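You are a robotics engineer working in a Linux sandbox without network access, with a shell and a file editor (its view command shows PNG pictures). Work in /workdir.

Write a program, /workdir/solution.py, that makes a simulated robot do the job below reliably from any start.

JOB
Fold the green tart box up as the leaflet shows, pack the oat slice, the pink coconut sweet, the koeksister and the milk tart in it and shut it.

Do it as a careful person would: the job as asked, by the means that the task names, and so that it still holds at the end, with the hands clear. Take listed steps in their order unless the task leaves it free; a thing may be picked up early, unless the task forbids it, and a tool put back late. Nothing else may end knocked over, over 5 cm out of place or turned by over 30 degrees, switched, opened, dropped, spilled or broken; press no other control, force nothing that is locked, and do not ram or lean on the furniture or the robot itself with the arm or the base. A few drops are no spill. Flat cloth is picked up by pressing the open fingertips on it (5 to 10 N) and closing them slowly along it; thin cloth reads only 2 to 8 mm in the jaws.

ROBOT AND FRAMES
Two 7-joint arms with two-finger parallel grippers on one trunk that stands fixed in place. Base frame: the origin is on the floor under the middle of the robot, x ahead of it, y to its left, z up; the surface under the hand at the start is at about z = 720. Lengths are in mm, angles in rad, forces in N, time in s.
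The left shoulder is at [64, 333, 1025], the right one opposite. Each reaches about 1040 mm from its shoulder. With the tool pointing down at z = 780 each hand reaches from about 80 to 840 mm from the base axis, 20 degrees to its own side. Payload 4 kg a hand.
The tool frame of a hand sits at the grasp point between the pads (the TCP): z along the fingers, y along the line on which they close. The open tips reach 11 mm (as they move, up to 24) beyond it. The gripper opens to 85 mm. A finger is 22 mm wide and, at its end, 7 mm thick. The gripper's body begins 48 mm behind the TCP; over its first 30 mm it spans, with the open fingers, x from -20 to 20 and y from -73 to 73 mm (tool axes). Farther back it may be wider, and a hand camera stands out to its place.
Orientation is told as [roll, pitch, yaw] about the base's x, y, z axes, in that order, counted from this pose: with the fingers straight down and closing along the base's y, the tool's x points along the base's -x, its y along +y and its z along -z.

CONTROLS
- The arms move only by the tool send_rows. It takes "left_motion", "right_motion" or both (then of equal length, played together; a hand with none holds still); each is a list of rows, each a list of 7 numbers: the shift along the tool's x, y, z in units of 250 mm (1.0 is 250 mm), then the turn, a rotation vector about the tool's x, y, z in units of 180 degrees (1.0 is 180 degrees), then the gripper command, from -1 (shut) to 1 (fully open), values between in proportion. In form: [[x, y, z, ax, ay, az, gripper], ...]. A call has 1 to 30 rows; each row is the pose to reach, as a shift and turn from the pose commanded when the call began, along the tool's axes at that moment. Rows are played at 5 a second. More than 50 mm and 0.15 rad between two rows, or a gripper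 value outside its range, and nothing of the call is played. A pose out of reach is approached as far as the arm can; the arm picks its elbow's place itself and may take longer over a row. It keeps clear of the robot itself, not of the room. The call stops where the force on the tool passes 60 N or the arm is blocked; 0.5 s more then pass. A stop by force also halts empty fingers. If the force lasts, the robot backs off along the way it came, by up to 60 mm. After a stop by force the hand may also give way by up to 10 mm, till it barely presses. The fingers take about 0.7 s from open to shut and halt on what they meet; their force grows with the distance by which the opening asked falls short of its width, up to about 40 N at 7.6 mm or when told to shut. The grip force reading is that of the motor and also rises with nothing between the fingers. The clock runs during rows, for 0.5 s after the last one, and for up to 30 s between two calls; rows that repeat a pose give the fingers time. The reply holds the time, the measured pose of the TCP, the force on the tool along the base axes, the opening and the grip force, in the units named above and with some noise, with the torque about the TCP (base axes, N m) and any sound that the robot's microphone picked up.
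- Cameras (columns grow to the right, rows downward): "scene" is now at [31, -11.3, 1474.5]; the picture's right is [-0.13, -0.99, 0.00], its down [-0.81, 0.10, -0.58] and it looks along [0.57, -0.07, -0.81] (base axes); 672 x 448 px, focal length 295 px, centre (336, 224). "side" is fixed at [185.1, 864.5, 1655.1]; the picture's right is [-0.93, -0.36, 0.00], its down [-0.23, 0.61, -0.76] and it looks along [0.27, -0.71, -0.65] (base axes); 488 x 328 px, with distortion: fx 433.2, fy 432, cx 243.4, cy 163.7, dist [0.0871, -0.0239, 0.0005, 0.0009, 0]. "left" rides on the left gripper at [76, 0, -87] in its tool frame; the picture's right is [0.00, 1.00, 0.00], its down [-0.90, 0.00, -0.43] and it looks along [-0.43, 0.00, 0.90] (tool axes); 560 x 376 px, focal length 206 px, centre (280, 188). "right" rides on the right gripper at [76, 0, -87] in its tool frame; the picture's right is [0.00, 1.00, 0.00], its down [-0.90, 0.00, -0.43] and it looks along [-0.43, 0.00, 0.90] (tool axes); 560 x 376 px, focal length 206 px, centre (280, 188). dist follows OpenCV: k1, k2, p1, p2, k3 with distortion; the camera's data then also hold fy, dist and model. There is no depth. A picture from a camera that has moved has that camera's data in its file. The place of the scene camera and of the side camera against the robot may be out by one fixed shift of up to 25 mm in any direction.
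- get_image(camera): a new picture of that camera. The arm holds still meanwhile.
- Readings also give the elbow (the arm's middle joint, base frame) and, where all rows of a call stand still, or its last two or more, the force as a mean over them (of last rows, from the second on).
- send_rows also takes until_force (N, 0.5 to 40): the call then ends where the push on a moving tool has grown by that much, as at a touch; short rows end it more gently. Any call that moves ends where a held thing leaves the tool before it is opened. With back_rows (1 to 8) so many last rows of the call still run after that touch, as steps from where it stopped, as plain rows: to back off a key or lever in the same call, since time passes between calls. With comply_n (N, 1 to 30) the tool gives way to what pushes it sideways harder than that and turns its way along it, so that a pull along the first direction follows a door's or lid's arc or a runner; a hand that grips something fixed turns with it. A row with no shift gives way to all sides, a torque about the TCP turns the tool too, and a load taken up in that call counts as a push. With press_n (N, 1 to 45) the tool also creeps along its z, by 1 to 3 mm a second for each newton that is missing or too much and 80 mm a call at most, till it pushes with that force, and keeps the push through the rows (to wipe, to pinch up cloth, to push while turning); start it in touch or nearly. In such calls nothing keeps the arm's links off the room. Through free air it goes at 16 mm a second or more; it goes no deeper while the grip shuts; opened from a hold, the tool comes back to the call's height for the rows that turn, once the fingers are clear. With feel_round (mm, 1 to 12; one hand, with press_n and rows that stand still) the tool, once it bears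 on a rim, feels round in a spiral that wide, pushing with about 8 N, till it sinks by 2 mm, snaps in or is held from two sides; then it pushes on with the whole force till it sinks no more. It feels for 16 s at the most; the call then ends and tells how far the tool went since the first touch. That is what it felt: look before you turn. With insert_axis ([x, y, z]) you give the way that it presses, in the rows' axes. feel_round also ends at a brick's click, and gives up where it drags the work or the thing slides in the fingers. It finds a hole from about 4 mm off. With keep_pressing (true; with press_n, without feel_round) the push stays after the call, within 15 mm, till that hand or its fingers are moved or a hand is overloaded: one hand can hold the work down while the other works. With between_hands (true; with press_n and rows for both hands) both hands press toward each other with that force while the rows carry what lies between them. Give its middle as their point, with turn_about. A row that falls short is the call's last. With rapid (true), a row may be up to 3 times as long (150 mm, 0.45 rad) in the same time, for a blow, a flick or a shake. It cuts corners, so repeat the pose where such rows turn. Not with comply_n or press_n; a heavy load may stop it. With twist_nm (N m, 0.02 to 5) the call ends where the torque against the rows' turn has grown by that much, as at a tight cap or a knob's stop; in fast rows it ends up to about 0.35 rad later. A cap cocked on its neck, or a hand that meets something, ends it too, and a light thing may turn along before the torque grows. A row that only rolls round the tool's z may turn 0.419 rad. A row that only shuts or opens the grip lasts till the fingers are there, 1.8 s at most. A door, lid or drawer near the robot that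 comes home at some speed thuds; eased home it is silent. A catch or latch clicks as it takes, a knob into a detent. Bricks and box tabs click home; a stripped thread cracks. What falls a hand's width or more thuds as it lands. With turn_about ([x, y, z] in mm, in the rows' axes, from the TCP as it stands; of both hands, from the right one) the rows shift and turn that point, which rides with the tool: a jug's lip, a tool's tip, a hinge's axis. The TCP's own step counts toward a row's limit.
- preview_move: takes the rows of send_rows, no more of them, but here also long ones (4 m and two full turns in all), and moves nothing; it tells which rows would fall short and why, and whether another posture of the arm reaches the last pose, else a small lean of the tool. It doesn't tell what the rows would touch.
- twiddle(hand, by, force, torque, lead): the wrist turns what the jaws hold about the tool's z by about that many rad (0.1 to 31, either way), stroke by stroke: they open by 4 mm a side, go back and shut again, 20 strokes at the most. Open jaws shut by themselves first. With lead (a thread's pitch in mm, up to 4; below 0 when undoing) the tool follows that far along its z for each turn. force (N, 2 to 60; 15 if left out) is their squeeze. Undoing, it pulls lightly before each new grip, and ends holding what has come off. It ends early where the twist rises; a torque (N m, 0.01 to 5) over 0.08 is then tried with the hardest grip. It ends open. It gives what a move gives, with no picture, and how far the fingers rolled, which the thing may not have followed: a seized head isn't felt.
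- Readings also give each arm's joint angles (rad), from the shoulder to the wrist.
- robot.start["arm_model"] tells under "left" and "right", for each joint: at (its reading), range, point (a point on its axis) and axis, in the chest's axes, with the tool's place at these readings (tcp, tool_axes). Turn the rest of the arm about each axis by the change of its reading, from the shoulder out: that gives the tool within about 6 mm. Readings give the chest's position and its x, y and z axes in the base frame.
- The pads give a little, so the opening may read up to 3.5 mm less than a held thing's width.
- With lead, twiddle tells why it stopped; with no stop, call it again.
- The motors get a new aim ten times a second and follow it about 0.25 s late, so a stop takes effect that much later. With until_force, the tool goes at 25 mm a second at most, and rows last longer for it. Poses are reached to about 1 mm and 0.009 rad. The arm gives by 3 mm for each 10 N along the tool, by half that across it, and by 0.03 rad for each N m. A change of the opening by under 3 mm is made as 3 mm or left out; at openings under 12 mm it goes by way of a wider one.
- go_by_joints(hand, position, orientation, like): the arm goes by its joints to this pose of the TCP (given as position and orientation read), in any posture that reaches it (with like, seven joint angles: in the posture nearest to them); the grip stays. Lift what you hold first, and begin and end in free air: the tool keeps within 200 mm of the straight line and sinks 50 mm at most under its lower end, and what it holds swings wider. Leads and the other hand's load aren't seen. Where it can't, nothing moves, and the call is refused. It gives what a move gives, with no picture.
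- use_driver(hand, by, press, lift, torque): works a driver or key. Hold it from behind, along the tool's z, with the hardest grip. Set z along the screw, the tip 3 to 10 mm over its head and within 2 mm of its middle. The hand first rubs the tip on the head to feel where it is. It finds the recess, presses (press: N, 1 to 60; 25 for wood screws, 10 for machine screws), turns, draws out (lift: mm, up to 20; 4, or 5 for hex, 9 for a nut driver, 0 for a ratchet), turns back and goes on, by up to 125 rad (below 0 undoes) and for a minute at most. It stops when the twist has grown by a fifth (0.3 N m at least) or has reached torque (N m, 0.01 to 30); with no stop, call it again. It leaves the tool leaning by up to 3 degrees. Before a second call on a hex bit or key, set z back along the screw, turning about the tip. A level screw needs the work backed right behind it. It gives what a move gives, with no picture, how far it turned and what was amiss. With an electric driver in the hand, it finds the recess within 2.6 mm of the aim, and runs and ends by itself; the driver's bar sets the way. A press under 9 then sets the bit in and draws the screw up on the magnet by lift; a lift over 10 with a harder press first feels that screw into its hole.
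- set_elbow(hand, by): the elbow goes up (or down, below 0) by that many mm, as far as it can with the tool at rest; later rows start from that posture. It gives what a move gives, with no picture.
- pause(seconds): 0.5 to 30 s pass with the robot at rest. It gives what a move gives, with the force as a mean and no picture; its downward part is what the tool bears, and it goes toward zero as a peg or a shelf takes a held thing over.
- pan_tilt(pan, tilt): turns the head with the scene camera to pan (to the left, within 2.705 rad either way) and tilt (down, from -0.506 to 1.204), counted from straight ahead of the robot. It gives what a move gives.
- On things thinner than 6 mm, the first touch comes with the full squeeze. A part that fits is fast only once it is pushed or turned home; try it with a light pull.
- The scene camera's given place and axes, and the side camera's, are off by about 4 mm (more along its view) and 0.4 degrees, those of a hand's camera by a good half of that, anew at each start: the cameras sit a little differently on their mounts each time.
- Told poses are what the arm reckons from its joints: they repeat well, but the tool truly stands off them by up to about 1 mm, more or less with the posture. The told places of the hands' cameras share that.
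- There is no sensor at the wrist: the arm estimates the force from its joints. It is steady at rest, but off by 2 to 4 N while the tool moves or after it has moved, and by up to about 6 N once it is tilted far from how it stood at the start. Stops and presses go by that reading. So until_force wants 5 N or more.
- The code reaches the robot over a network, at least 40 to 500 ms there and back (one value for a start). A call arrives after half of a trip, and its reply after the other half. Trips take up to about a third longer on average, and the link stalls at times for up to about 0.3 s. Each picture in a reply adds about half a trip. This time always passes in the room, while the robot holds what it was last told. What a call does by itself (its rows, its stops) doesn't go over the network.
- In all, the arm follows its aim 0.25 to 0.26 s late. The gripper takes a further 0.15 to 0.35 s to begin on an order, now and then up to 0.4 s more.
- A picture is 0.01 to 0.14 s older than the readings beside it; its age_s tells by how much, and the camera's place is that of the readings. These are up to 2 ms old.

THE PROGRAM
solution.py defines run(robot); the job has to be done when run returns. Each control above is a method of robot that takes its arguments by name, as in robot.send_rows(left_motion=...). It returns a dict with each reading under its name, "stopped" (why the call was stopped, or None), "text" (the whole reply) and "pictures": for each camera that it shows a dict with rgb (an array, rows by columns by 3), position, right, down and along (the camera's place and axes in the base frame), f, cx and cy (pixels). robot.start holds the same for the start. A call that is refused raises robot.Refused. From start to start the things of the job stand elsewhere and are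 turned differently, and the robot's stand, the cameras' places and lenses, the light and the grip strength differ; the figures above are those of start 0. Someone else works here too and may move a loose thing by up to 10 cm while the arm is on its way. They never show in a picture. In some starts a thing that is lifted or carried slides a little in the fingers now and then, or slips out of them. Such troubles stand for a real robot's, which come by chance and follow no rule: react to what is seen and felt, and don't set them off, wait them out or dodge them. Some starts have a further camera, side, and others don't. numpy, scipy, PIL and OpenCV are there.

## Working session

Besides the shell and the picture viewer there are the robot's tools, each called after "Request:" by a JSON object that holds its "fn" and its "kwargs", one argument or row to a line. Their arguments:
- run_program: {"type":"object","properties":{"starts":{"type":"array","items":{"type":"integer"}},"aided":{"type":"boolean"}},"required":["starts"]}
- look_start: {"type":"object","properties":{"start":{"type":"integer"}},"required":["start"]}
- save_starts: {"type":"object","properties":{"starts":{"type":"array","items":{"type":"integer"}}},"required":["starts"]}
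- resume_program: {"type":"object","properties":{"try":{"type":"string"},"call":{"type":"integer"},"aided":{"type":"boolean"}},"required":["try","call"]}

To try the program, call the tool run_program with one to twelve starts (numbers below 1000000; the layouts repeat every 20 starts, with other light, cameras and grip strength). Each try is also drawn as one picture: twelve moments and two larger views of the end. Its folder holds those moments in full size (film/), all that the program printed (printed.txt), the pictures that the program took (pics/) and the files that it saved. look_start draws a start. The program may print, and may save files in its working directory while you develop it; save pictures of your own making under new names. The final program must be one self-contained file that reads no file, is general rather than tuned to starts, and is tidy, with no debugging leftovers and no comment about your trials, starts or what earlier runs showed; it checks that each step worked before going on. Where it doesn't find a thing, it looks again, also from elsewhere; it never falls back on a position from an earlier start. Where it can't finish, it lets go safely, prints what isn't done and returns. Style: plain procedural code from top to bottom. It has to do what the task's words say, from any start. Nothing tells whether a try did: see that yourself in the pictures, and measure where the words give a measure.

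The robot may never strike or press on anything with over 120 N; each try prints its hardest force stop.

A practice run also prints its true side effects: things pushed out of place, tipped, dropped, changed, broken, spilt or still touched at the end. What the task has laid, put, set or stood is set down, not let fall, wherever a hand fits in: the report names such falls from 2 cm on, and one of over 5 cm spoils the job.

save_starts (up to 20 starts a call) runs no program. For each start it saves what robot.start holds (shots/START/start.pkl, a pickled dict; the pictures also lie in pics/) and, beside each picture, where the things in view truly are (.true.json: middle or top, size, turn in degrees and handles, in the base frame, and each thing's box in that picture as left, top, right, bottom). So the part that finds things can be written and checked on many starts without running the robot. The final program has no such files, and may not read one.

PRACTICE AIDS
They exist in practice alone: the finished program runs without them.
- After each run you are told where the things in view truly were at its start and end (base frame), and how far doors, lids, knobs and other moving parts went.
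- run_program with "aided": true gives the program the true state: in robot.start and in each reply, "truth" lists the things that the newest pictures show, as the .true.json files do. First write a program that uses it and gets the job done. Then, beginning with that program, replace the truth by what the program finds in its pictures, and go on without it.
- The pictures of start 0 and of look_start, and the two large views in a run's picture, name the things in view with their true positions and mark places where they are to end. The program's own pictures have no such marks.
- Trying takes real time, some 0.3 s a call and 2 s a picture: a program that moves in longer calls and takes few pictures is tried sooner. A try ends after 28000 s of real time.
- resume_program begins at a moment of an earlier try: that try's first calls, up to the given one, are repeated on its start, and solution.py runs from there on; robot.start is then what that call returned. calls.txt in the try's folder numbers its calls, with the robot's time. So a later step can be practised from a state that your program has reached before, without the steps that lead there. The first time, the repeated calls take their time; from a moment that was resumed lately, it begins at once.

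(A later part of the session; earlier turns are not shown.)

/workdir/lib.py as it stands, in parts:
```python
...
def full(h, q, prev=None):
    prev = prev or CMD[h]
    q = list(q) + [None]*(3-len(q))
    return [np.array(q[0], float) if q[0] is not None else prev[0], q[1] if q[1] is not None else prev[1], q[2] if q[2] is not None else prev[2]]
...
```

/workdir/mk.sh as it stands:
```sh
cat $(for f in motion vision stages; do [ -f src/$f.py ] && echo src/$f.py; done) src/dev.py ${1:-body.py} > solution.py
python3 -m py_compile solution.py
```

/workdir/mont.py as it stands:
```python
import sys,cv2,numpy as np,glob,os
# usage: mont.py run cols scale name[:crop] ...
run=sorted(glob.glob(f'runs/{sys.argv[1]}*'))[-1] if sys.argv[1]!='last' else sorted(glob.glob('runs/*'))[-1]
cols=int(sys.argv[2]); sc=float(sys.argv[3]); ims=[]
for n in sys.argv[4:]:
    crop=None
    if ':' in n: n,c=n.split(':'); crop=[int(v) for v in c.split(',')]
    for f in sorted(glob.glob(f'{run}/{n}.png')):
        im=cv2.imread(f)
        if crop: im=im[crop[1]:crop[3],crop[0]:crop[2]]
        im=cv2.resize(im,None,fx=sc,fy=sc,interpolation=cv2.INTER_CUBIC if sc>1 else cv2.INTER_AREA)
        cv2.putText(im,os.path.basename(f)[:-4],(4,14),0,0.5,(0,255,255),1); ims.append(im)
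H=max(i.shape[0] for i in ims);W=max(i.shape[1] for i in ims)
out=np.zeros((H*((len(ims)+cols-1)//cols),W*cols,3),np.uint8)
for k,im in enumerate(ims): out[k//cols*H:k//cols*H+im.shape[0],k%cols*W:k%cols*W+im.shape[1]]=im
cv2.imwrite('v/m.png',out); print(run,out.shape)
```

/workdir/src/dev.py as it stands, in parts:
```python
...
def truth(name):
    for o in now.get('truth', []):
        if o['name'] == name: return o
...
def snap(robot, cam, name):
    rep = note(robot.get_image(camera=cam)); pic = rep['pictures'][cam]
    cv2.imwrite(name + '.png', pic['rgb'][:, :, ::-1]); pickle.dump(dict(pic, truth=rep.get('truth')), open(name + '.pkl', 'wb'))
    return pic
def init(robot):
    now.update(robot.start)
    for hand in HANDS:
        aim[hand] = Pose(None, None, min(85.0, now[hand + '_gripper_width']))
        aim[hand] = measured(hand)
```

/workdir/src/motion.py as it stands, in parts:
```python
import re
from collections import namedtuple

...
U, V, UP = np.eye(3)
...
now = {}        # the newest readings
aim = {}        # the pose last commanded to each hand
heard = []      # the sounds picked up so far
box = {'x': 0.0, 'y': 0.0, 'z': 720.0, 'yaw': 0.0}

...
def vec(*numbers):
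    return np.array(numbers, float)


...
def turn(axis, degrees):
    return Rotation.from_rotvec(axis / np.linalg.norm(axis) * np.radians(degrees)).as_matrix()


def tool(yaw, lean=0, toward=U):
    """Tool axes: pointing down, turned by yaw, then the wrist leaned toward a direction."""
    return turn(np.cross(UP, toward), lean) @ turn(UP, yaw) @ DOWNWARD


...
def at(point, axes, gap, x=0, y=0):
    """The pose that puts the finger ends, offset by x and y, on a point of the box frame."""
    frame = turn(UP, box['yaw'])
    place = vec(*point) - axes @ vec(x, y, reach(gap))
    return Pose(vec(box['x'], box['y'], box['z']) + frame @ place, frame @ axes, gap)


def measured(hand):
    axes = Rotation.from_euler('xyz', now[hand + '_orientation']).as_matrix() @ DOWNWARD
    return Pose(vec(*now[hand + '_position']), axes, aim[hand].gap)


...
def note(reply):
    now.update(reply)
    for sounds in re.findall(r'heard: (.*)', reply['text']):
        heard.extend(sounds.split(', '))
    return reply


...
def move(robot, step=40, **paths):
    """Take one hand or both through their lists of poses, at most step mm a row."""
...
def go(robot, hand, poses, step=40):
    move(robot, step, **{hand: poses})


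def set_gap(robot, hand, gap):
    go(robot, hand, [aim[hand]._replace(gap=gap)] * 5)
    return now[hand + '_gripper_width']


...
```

Request:
{"fn": "run_program", "kwargs": {
  "starts": [17],
  "aided": true
}}

```text
start 17: the program ran to its end; ended at 127 s after 65 calls; force stops 0; side effects: none; picture: runs/048_start17/film.png
truly, at the start (base frame, mm): green tart box middle [600.0, -29.0, 721.0], turned 0.0 degrees; oat slice middle [551.0, -356.0, 739.0], turned -100.0 degrees; green tart box inside top [600.0, -27.0, 723.0], turned 0.0 degrees; pink coconut sweet middle [485.0, -350.0, 740.0], turned -88.0 degrees; koeksister middle [615.0, -362.0, 740.0], turned -91.0 degrees; milk tart middle [684.0, -368.0, 740.0], turned -95.0 degrees; green tart box left side middle [483.0, -29.0, 721.0], turned to 0.0 degrees (shut 90.0, open 0.0); green tart box back wall middle [600.0, 93.0, 721.0], turned to -0.0 degrees (shut 90.0, open 0.0); green tart box left back ear middle [483.0, 93.0, 721.0], turned to 0.0 degrees (shut 90.0, open 0.0); cake board middle [587.0, -359.0, 725.0], turned -95.0 degrees; green tart box right side middle [717.0, -29.0, 721.0], turned to 0.0 degrees (shut 90.0, open 0.0); green tart box front wall middle [600.0, -151.0, 721.0], turned to -0.0 degrees (shut 90.0, open 0.0); green tart box right back ear middle [717.0, 93.0, 721.0], turned to 0.0 degrees (shut 90.0, open 0.0); green tart box left front ear middle [483.0, -151.0, 721.0], turned to -0.0 degrees (shut 90.0, open 0.0); green tart box lid middle [600.0, 210.0, 721.0], turned to 0.0 degrees (shut 90.0, open 0.0); green tart box left lid wing middle [493.0, 214.0, 721.0], turned to 0.0 degrees (shut 90.0, open 0.0)
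truly, at the end (base frame, mm): green tart box middle [601.0, -29.0, 722.0], turned 0.0 degrees; oat slice middle [551.0, -356.0, 739.0], turned -100.0 degrees; green tart box inside top [601.0, -28.0, 723.0], turned 0.0 degrees; pink coconut sweet middle [485.0, -350.0, 740.0], turned -88.0 degrees; koeksister middle [615.0, -361.0, 740.0], turned -91.0 degrees; milk tart middle [684.0, -368.0, 740.0], turned -95.0 degrees; green tart box left side middle [484.0, -29.0, 722.0], turned to 0.0 degrees (shut 90.0, open 0.0); green tart box back wall middle [601.0, 93.0, 721.0], turned to -0.0 degrees (shut 90.0, open 0.0); green tart box left back ear middle [484.0, 92.0, 722.0], turned to 0.0 degrees (shut 90.0, open 0.0); green tart box front wall middle [601.0, -152.0, 722.0], turned to 0.0 degrees (shut 90.0, open 0.0); green tart box right side middle [718.0, -29.0, 722.0], turned to 0.0 degrees (shut 90.0, open 0.0); green tart box left front ear middle [484.0, -152.0, 722.0], turned to 0.0 degrees (shut 90.0, open 0.0); green tart box right back ear middle [718.0, 92.0, 722.0], turned to 0.0 degrees (shut 90.0, open 0.0); green tart box wall top middle [601.0, -181.0, 722.0], turned to -0.0 degrees (shut 90.0, open 0.0); cake board middle [587.0, -359.0, 725.0], turned -95.0 degrees; green tart box lid middle [601.0, 210.0, 721.0], turned to 0.0 degrees (shut 90.0, open 0.0)
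truly, parts that move: green tart box left side turns from 90 (shut) to 0 (open) degrees: 0 at the start, 0 to 0 on the way, 0 at the end; green tart box back wall turns from 90 (shut) to 0 (open) degrees: -0 at the start, -0 to -0 on the way, -0 at the end; green tart box left back ear turns from 90 (shut) to 0 (open) degrees: 0 at the start, 0 to 0 on the way, 0 at the end; green tart box right side turns from 90 (shut) to 0 (open) degrees: 0 at the start, 0 to 0 on the way, 0 at the end; green tart box front wall turns from 90 (shut) to 0 (open) degrees: -0 at the start, -0 to -0 on the way, 0 at the end; green tart box right back ear turns from 90 (shut) to 0 (open) degrees: 0 at the start, 0 to 0 on the way, 0 at the end; green tart box left front ear turns from 90 (shut) to 0 (open) degrees: -0 at the start, -0 to -0 on the way, 0 at the end; green tart box lid turns from 90 (shut) to 0 (open) degrees: 0 at the start, 0 to 0 on the way, 0 at the end
koek 26: w26.4 f1.5 1.7 lift 14.0 tilt 0
koek 25: w24.4 f3.3 3.5 lift 14.0 tilt 0
koek 24: w25.2 f2.8 2.7 lift 15.0 tilt 0
koek 23: w24.0 f3.9 3.9 lift 15.0 tilt 0
koek 22: w23.6 f5.8 5.2 lift 15.0 tilt 0
koek 21: w22.8 f5.5 5.9 lift 15.0 tilt 0
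milk 54: w53.2 f0.7 0.9 lift 15.0 tilt 0
milk 53: w53.2 f1.3 0.9 lift 15.0 tilt 0
milk 52: w52.4 f1.3 0.7 lift 15.0 tilt 0
milk 51: w52.0 f1.2 1.2 lift 15.0 tilt 0
  ! [94] stopped in row 10 (right hand): the held thing left the tool; the commanded pose is now the measured one
milk 50: w50.8 f0.8 1.1 lift 15.0 tilt 0
  ! [103] stopped in row 2 (right hand): the held thing left the tool; the commanded pose is now the measured one
milk 49: w49.6 f12.5 0.5 lift 13.0 tilt 0
[115] held | l 560,0,3 F-8,7,26 | r 684,-367,90 F-0,-2,-1 w71.2 box 600,-29,721 y0 t0
  ! [119] right hand out of reach, approached as far as the arm can: row 9 (row 9: joint 4 at its end (1 is at the shoulder); short by 24.0 mm and 0.0 rad)
a pose is out of reach
[121] after short | l 561,-0,3 F-7,6,26 | r 723,-330,303 F0,-1,0 w85.2 box 601,-29,721 y0 t0
[124] left at 30 | l 560,1,30 F1,1,-0 | r 723,-330,303 F-2,-1,-2 w85.2 box 601,-29,722 y0 t0
[126] right at 200 | l 560,1,29 F1,0,0 | r 601,-330,200 F-1,-2,-2 w85.2 box 601,-29,722 y0 t0
```

```bash
cd /workdir
python3 mont.py 048 3 2.4 mil_54:190,150,370,320 mil_53:190,150,370,320 mil_52:190,150,370,320 mil_51:190,150,370,320 mil_50:190,150,370,320 mil_49:190,150,370,320
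```

```text
runs/048_start17 (816, 1296, 3)
```

View /workdir/v/m.png

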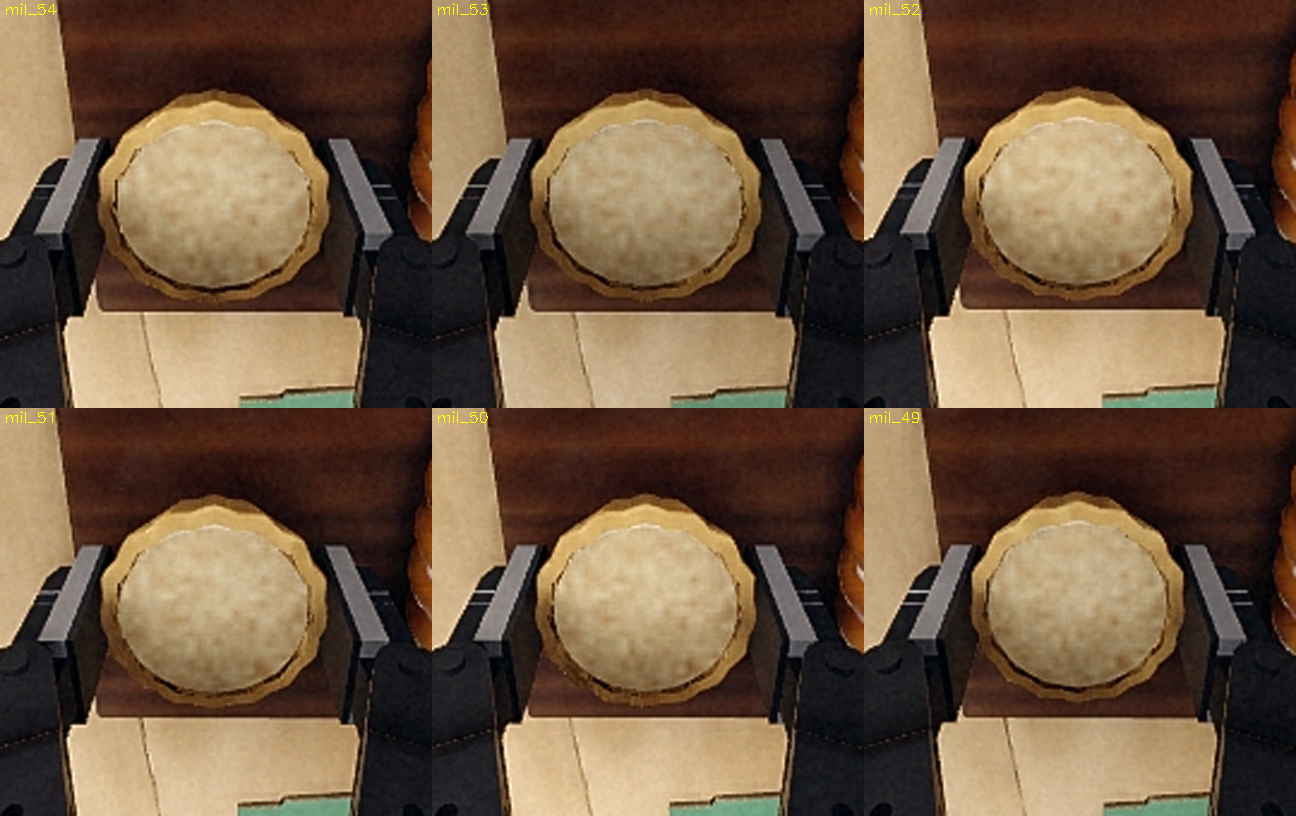

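```bash
cd /workdir && python3 - <<'F'
import cv2,numpy as np,glob
ims=[]
for s in range(20):
    a=cv2.imread(glob.glob(f'shots/{s}/pics/*right.png')[0])
    a=cv2.resize(a,None,fx=0.62,fy=0.62,interpolation=cv2.INTER_AREA); cv2.putText(a,str(s),(4,16),0,0.6,(0,255,255),2); ims.append(a)
cv2.imwrite('v/m.png',np.vstack([np.hstack(ims[i:i+5]) for i in range(0,20,5)]))
F
```

```text
(no output)
```

View /workdir/v/m.png

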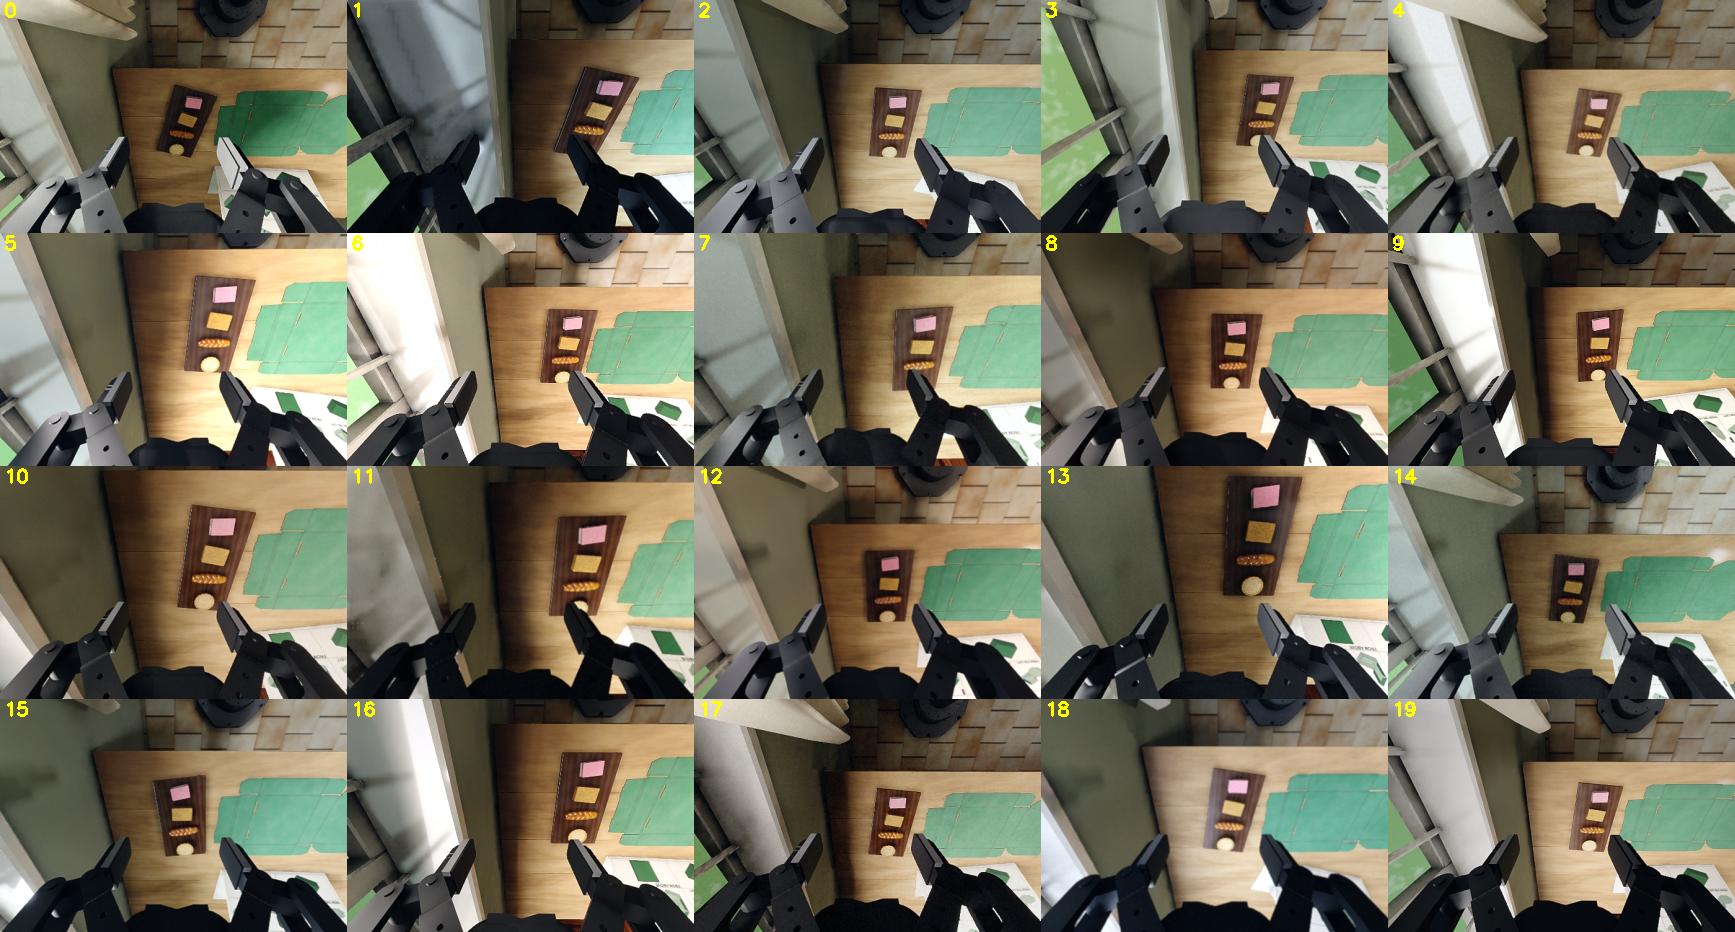

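```bash
cd /workdir && sed -i "s/^box = {'x': 0.0, 'y': 0.0, 'z': 720.0, 'yaw': 0.0}/box = defaultdict(float, z=720.0)       # its place, its crease angles and the cameras' mounting errors/; s/^from collections import namedtuple/from collections import defaultdict, namedtuple/" src/motion.py && cat > src/vision.py <<'F'


# ---------------------------------------------------------------- the box and how it is seen

def strip(v0, half0, v1, half1):
    return [(-half0, v0), (half0, v0), (half1, v1), (-half1, v1)]


def blank_panels():
    """For each panel: its parent, a point of its crease, the way it runs from there, and its flat outline."""
    panels = {'floor': (None, (0, 0), V, strip(-96.5, 91.5, 96.5, 91.5)),
              'front': ('floor', (0, -96.5), -V, strip(-96.5, 94, -147.5, 94)),
              'ridge': ('front', (0, -147.5), -V, strip(-147.5, 90.5, -154.5, 90.5)),
              'inner': ('ridge', (0, -154.5), -V, strip(-154.5, 89.5, -203, 86.5)),
              'back': ('floor', (0, 96.5), V, strip(96.5, 92, 148, 92)),
              'lid': ('back', (0, 148), V, strip(148, 87.5, 331, 87.5)),
              'flap': ('lid', (0, 331), V, strip(331, 83, 374, 71))}
    for su, side in SIDES.items():
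        panels[side + ' side'] = ('floor', (su * 91.5, 0), su * U,
                                  vec((91.5, -93), (143, -93), (143, 93), (91.5, 93)) * (su, 1))
        panels[side + ' wing'] = ('lid', (su * 87, 0), su * U,
                                  vec((87, 154.5), (96, 157), (107, 163), (119, 178), (130, 198), (130, 307),
                                      (87, 324)) * (su, 1))
        for sv, end in ENDS.items():
            panels[f'{side} {end} ear'] = (side + ' side', (0, sv * 93), sv * V,
                                           vec((95, 93), (141, 93), (141, 133), (131, 152), (95, 152)) * (su, sv))
    return panels


SIDES = {-1: 'near', 1: 'far'}
ENDS = {-1: 'front', 1: 'back'}
PANELS = blank_panels()


def panel_frames(model):
    """For each panel, the turn and the shift that take its points from the flat blank into the room."""
    frames = {None: (turn(UP, model['yaw']), vec(model['x'], model['y'], model['z'] + 1.5))}
    for name, (parent, crease, way, _) in PANELS.items():
        axes, origin = frames[parent]
        fold, crease = turn(np.cross(way, UP), model[name]), vec(*crease, 0)
        frames[name] = (axes @ fold, origin + axes @ (crease - fold @ crease))
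    return frames


def mount_names(camera):
    return [f'{camera} camera {k}' for k in range(6)]


def lens(picture, model):
    """The camera's place and axes, corrected for its mounting error."""
    error = vec(*(model[name] for name in mount_names(picture['camera'])))
    axes = vec(picture['right'], picture['down'], picture['along'])
    return picture['position'] + error[:3] @ axes, Rotation.from_rotvec(np.radians(error[3:])).as_matrix() @ axes


def project(picture, points, model=box):
    eye, axes = lens(picture, model)
    rays = (points - eye) @ axes.T
    return rays[..., :2] / np.maximum(rays[..., 2:], 1) * picture['f'] + (picture['cx'] - 0.5, picture['cy'] - 0.5)


def sample(image, pixels):
    """The image's values at a grid of pixels; 0 beyond its rim."""
    return cv2.remap(image, np.float32(pixels), None, cv2.INTER_LINEAR)


def prepare(picture, camera):
    """Add maps of how green each pixel is, and of what is card (1), wood (-1) or neither (0)."""
    rgb = cv2.GaussianBlur(np.float32(picture['rgb']), (0, 0), 0.7)
    red, green, blue = cv2.split(rgb)
    hue = (green - red) / (green + red + 20)
    card = (hue > 0.06) & (green > blue)
    wood = (hue < 0.0) & (red - blue > 0.12 * red + 4)
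    return dict(picture, camera=camera, smooth=rgb, green=green - red, card=np.float32(card) - wood)


def look(robot, camera):
    return prepare(note(robot.get_image(camera=camera))['pictures'][camera], camera)


def faces(picture, model):
    """Each panel's face toward the camera, on the flat blank and in the picture, and all of them as a mask."""
    frames, eye = panel_frames(model), lens(picture, model)[0]
    mask = np.zeros(picture['card'].shape, np.uint8)
    found = []
    for name, (*_, outline) in PANELS.items():
        axes, origin = frames[name]
        flat = np.c_[outline, np.full(len(outline), 1.5 * np.sign((eye - origin) @ axes[:, 2]))]
        pixels = project(picture, flat @ axes.T + origin, model)
        cv2.fillPoly(mask, [np.int32(np.clip(pixels, -4000, 4000) * 8)], 1, shift=3)
        found.append((name, flat, pixels))
    return found, mask


def overlap(picture, model):
    """How well the model's shape covers card and spares wood, in pixels."""
    return float(np.sum(picture['card'] * faces(picture, model)[1]))


def edge_marks(picture, model, radius):
    """Points on the model's silhouette, each with its outward normal and the nearest card edge in the picture."""
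    found, mask = faces(picture, model)
    frames = panel_frames(model)
    names, points, pixels, normals = [], [], [], []
    for name, flat, corners in found:
        winding = np.sign(cv2.contourArea(np.float32(corners), True))
        for k in range(len(flat)):
            run = corners[k] - corners[k - 1]
            length = np.linalg.norm(run)
            shares = np.linspace(0, 1, int(min(length, 400) / 4) + 2)[1:-1, None]
            names += [name] * len(shares)
            points.append(flat[k - 1] + shares * (flat[k] - flat[k - 1]))
            pixels.append(project(picture, points[-1] @ frames[name][0].T + frames[name][1], model))
            normals.append(np.tile(winding * vec(run[1], -run[0]) / max(length, 1e-6), (len(shares), 1)))
    points, pixels, normals = np.vstack(points), np.vstack(pixels), np.vstack(normals)
    offsets = np.arange(-radius - 2.5, radius + 2.6, 0.5)
    lines = pixels[:, None] + offsets[:, None] * normals[:, None]
    green, card = sample(picture['green'], lines), sample(picture['card'], lines)
    drop = (green[:, 3:-7] - green[:, 7:-3]) * (card[:, :-10] > 0.5) * (card[:, 10:] < -0.5)
    weights = np.maximum(drop - 0.7 * drop.max(1, keepdims=True), 0)
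    weights *= np.abs(offsets[5:-5] - offsets[5:-5][drop.argmax(1), None]) <= 1.5
    outer = sample(1 - mask, (pixels + 2.5 * normals)[:, None])[:, 0] > 0
    keep = outer & (drop.max(1) > 4)
    offset = weights[keep] @ offsets[5:-5] / weights[keep].sum(1)
    return np.array(names)[keep], points[keep], normals[keep], pixels[keep] + offset[:, None] * normals[keep]


def fit(pictures, spreads, radii=(10, 4, 2.5)):
    """Adjust the named values of the box to the card's edges; gives the number of edge points that agree."""
    names = list(spreads)
    spread, before = vec(*spreads.values()), vec(*(box[name] for name in names))

    def misses(values):
        model = box.copy()
        model.update(zip(names, values))
        frames = panel_frames(model)
        parts = []
        for picture, (panels, points, normals, edges) in zip(pictures, marks):
            placed = np.empty_like(points)
            for name in set(panels):
                placed[panels == name] = points[panels == name] @ frames[name][0].T + frames[name][1]
            parts.append(np.sum((project(picture, placed, model) - edges) * normals, 1))
        return np.concatenate(parts + [(values - before) / spread])

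    for radius in radii:
        marks = [edge_marks(picture, box, radius) for picture in pictures]
        result = least_squares(misses, vec(*(box[name] for name in names)), loss='cauchy', f_scale=radius / 4,
                               x_scale=spread, max_nfev=12)
        box.update(zip(names, result.x))
    return int(np.sum(np.abs(result.fun[:-len(names)]) < 1))


def plan_grid(x0, x1, y0, y1, z, pitch):
    """Points of a level plane: x runs down the rows, y along the columns."""
    x, y = np.meshgrid(np.arange(x0, x1, pitch), np.arange(y0, y1, pitch), indexing='ij')
    return np.dstack([x, y, np.full(x.shape, float(z))])


def match_blank(picture):
    """The place and turn at which the flat blank best fits the picture, and the share of it that is seen there."""
    pitch, half = 4, 100
    grid = plan_grid(350 - pitch * half, 850 + pitch * half, -450 - pitch * half, 450 + pitch * half, box['z'], pitch)
    card = sample(picture['card'], project(picture, grid))
    best = (0.0, 0.0, 0.0, 0.0)
    for yaw in range(-180, 180, 4):
        shape = np.zeros((2 * half + 1,) * 2, np.float32)
        for *_, outline in PANELS.values():
            cv2.fillPoly(shape, [np.int32((outline @ turn(UP, yaw)[:2, :2].T / pitch + half)[:, ::-1] * 8)], 1, shift=3)
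        scores = cv2.matchTemplate(card, shape, cv2.TM_CCORR) / shape.sum()
        row, column = np.unravel_index(scores.argmax(), scores.shape)
        best = max(best, (scores.max(), *grid[row + half, column + half, :2], yaw))
    return best
F
cat > body.py <<'F'
def run(robot):
    init(robot)
    note(robot.pan_tilt(pan=0, tilt=0.95))
    move(robot, left=[at((500, 330, 220), tool(0), 85)], right=[at((560, -330, 220), tool(0), 85)])
    pic = prepare(snap(robot, 'scene', 'scene'), 'scene')
    s, x, y, yaw = match_blank(pic); box.update(x=x, y=y, yaw=yaw); print(f'{s:.2f}', x, y, yaw)
    for h, v in (('left', 90), ('right', 20)):
        park = aim[h]
        for k, (u, z, yaw) in enumerate(((11, 220, 0), (0, 110, 90), (-11, 220, 180))):
            go(robot, h, [at((u, v, z), tool(yaw), 85)]); snap(robot, h, f'{h}{k}')
        go(robot, h, [park._replace(axes=tool(90))])
    box.update(x=0, y=0, yaw=0)
    go(robot, 'right', [at((590, -330, 170), tool(90), 85)]); snap(robot, 'right', 'top')
    for n, w, g, to in (('oat slice', 42, 40.5, (628, -71)), ('pink coconut sweet', 34, 32.5, (567, 21)), ('koeksister', 29, 25.5, (566, -57)), ('milk tart', 57, 53, (630, 10))):
        go(robot, 'right', [at((590, -330, 170), tool(90), 85)]); snap(robot, 'right', n[:3] + '0')
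        o = truth(n); x, y, z = o['centre']; R = tool(90 if 'tart' in n else o['yaw'] % 180)
        go(robot, 'right', [at((x, y, 80), R, w + 16)]); snap(robot, 'right', n[:3] + '1')
        if truth(n)['centre'] != o['centre']:
            print('MOVED', n, o['centre'], truth(n)['centre'], o['yaw'], truth(n)['yaw']); o = truth(n); x, y, z = o['centre']; R = tool(90 if 'tart' in n else o['yaw'] % 180)
            go(robot, 'right', [at((x, y, 80), R, w + 16)])
        go(robot, 'right', [at((x, y, z - 726), R, w + 16)], step=15); snap(robot, 'right', n[:3] + '2')
        if truth(n)['centre'] != o['centre']: print('MOVED late', n, o['centre'], truth(n)['centre'])
        set_gap(robot, 'right', g); f = now['right_finger_force']
        go(robot, 'right', [at((x, y, 70), R, g), at((*to, 70), tool(90), g)], step=20); snap(robot, 'right', n[:3] + '3')
        print(n[:4], f, now['right_finger_force'], now['right_gripper_width'], np.array(truth(n)['centre']) - (*to, 796), truth(n)['tilt'])
        go(robot, 'right', [at((*to, 7), tool(90), g)], step=10); set_gap(robot, 'right', w + 8)
        go(robot, 'right', [at((*to, 80), tool(90), w + 8)], step=20)
    go(robot, 'right', [at((600, -20, 170), tool(90), 85)]); snap(robot, 'right', 'packed')
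    go(robot, 'right', [at((600, -330, 200), tool(90), 85)]); note(robot.pan_tilt(pan=1.5, tilt=-0.3)); go(robot, 'left', [at((450, 330, 300), tool(90, 80, -U), 85)]); robot.get_image(camera='scene')
F
sed -i 's/; go(robot, .left., \[at((450, 330, 300), tool(90, 80, -U), 85)\])//' body.py; sh mk.sh
```

```text
(no output)
```

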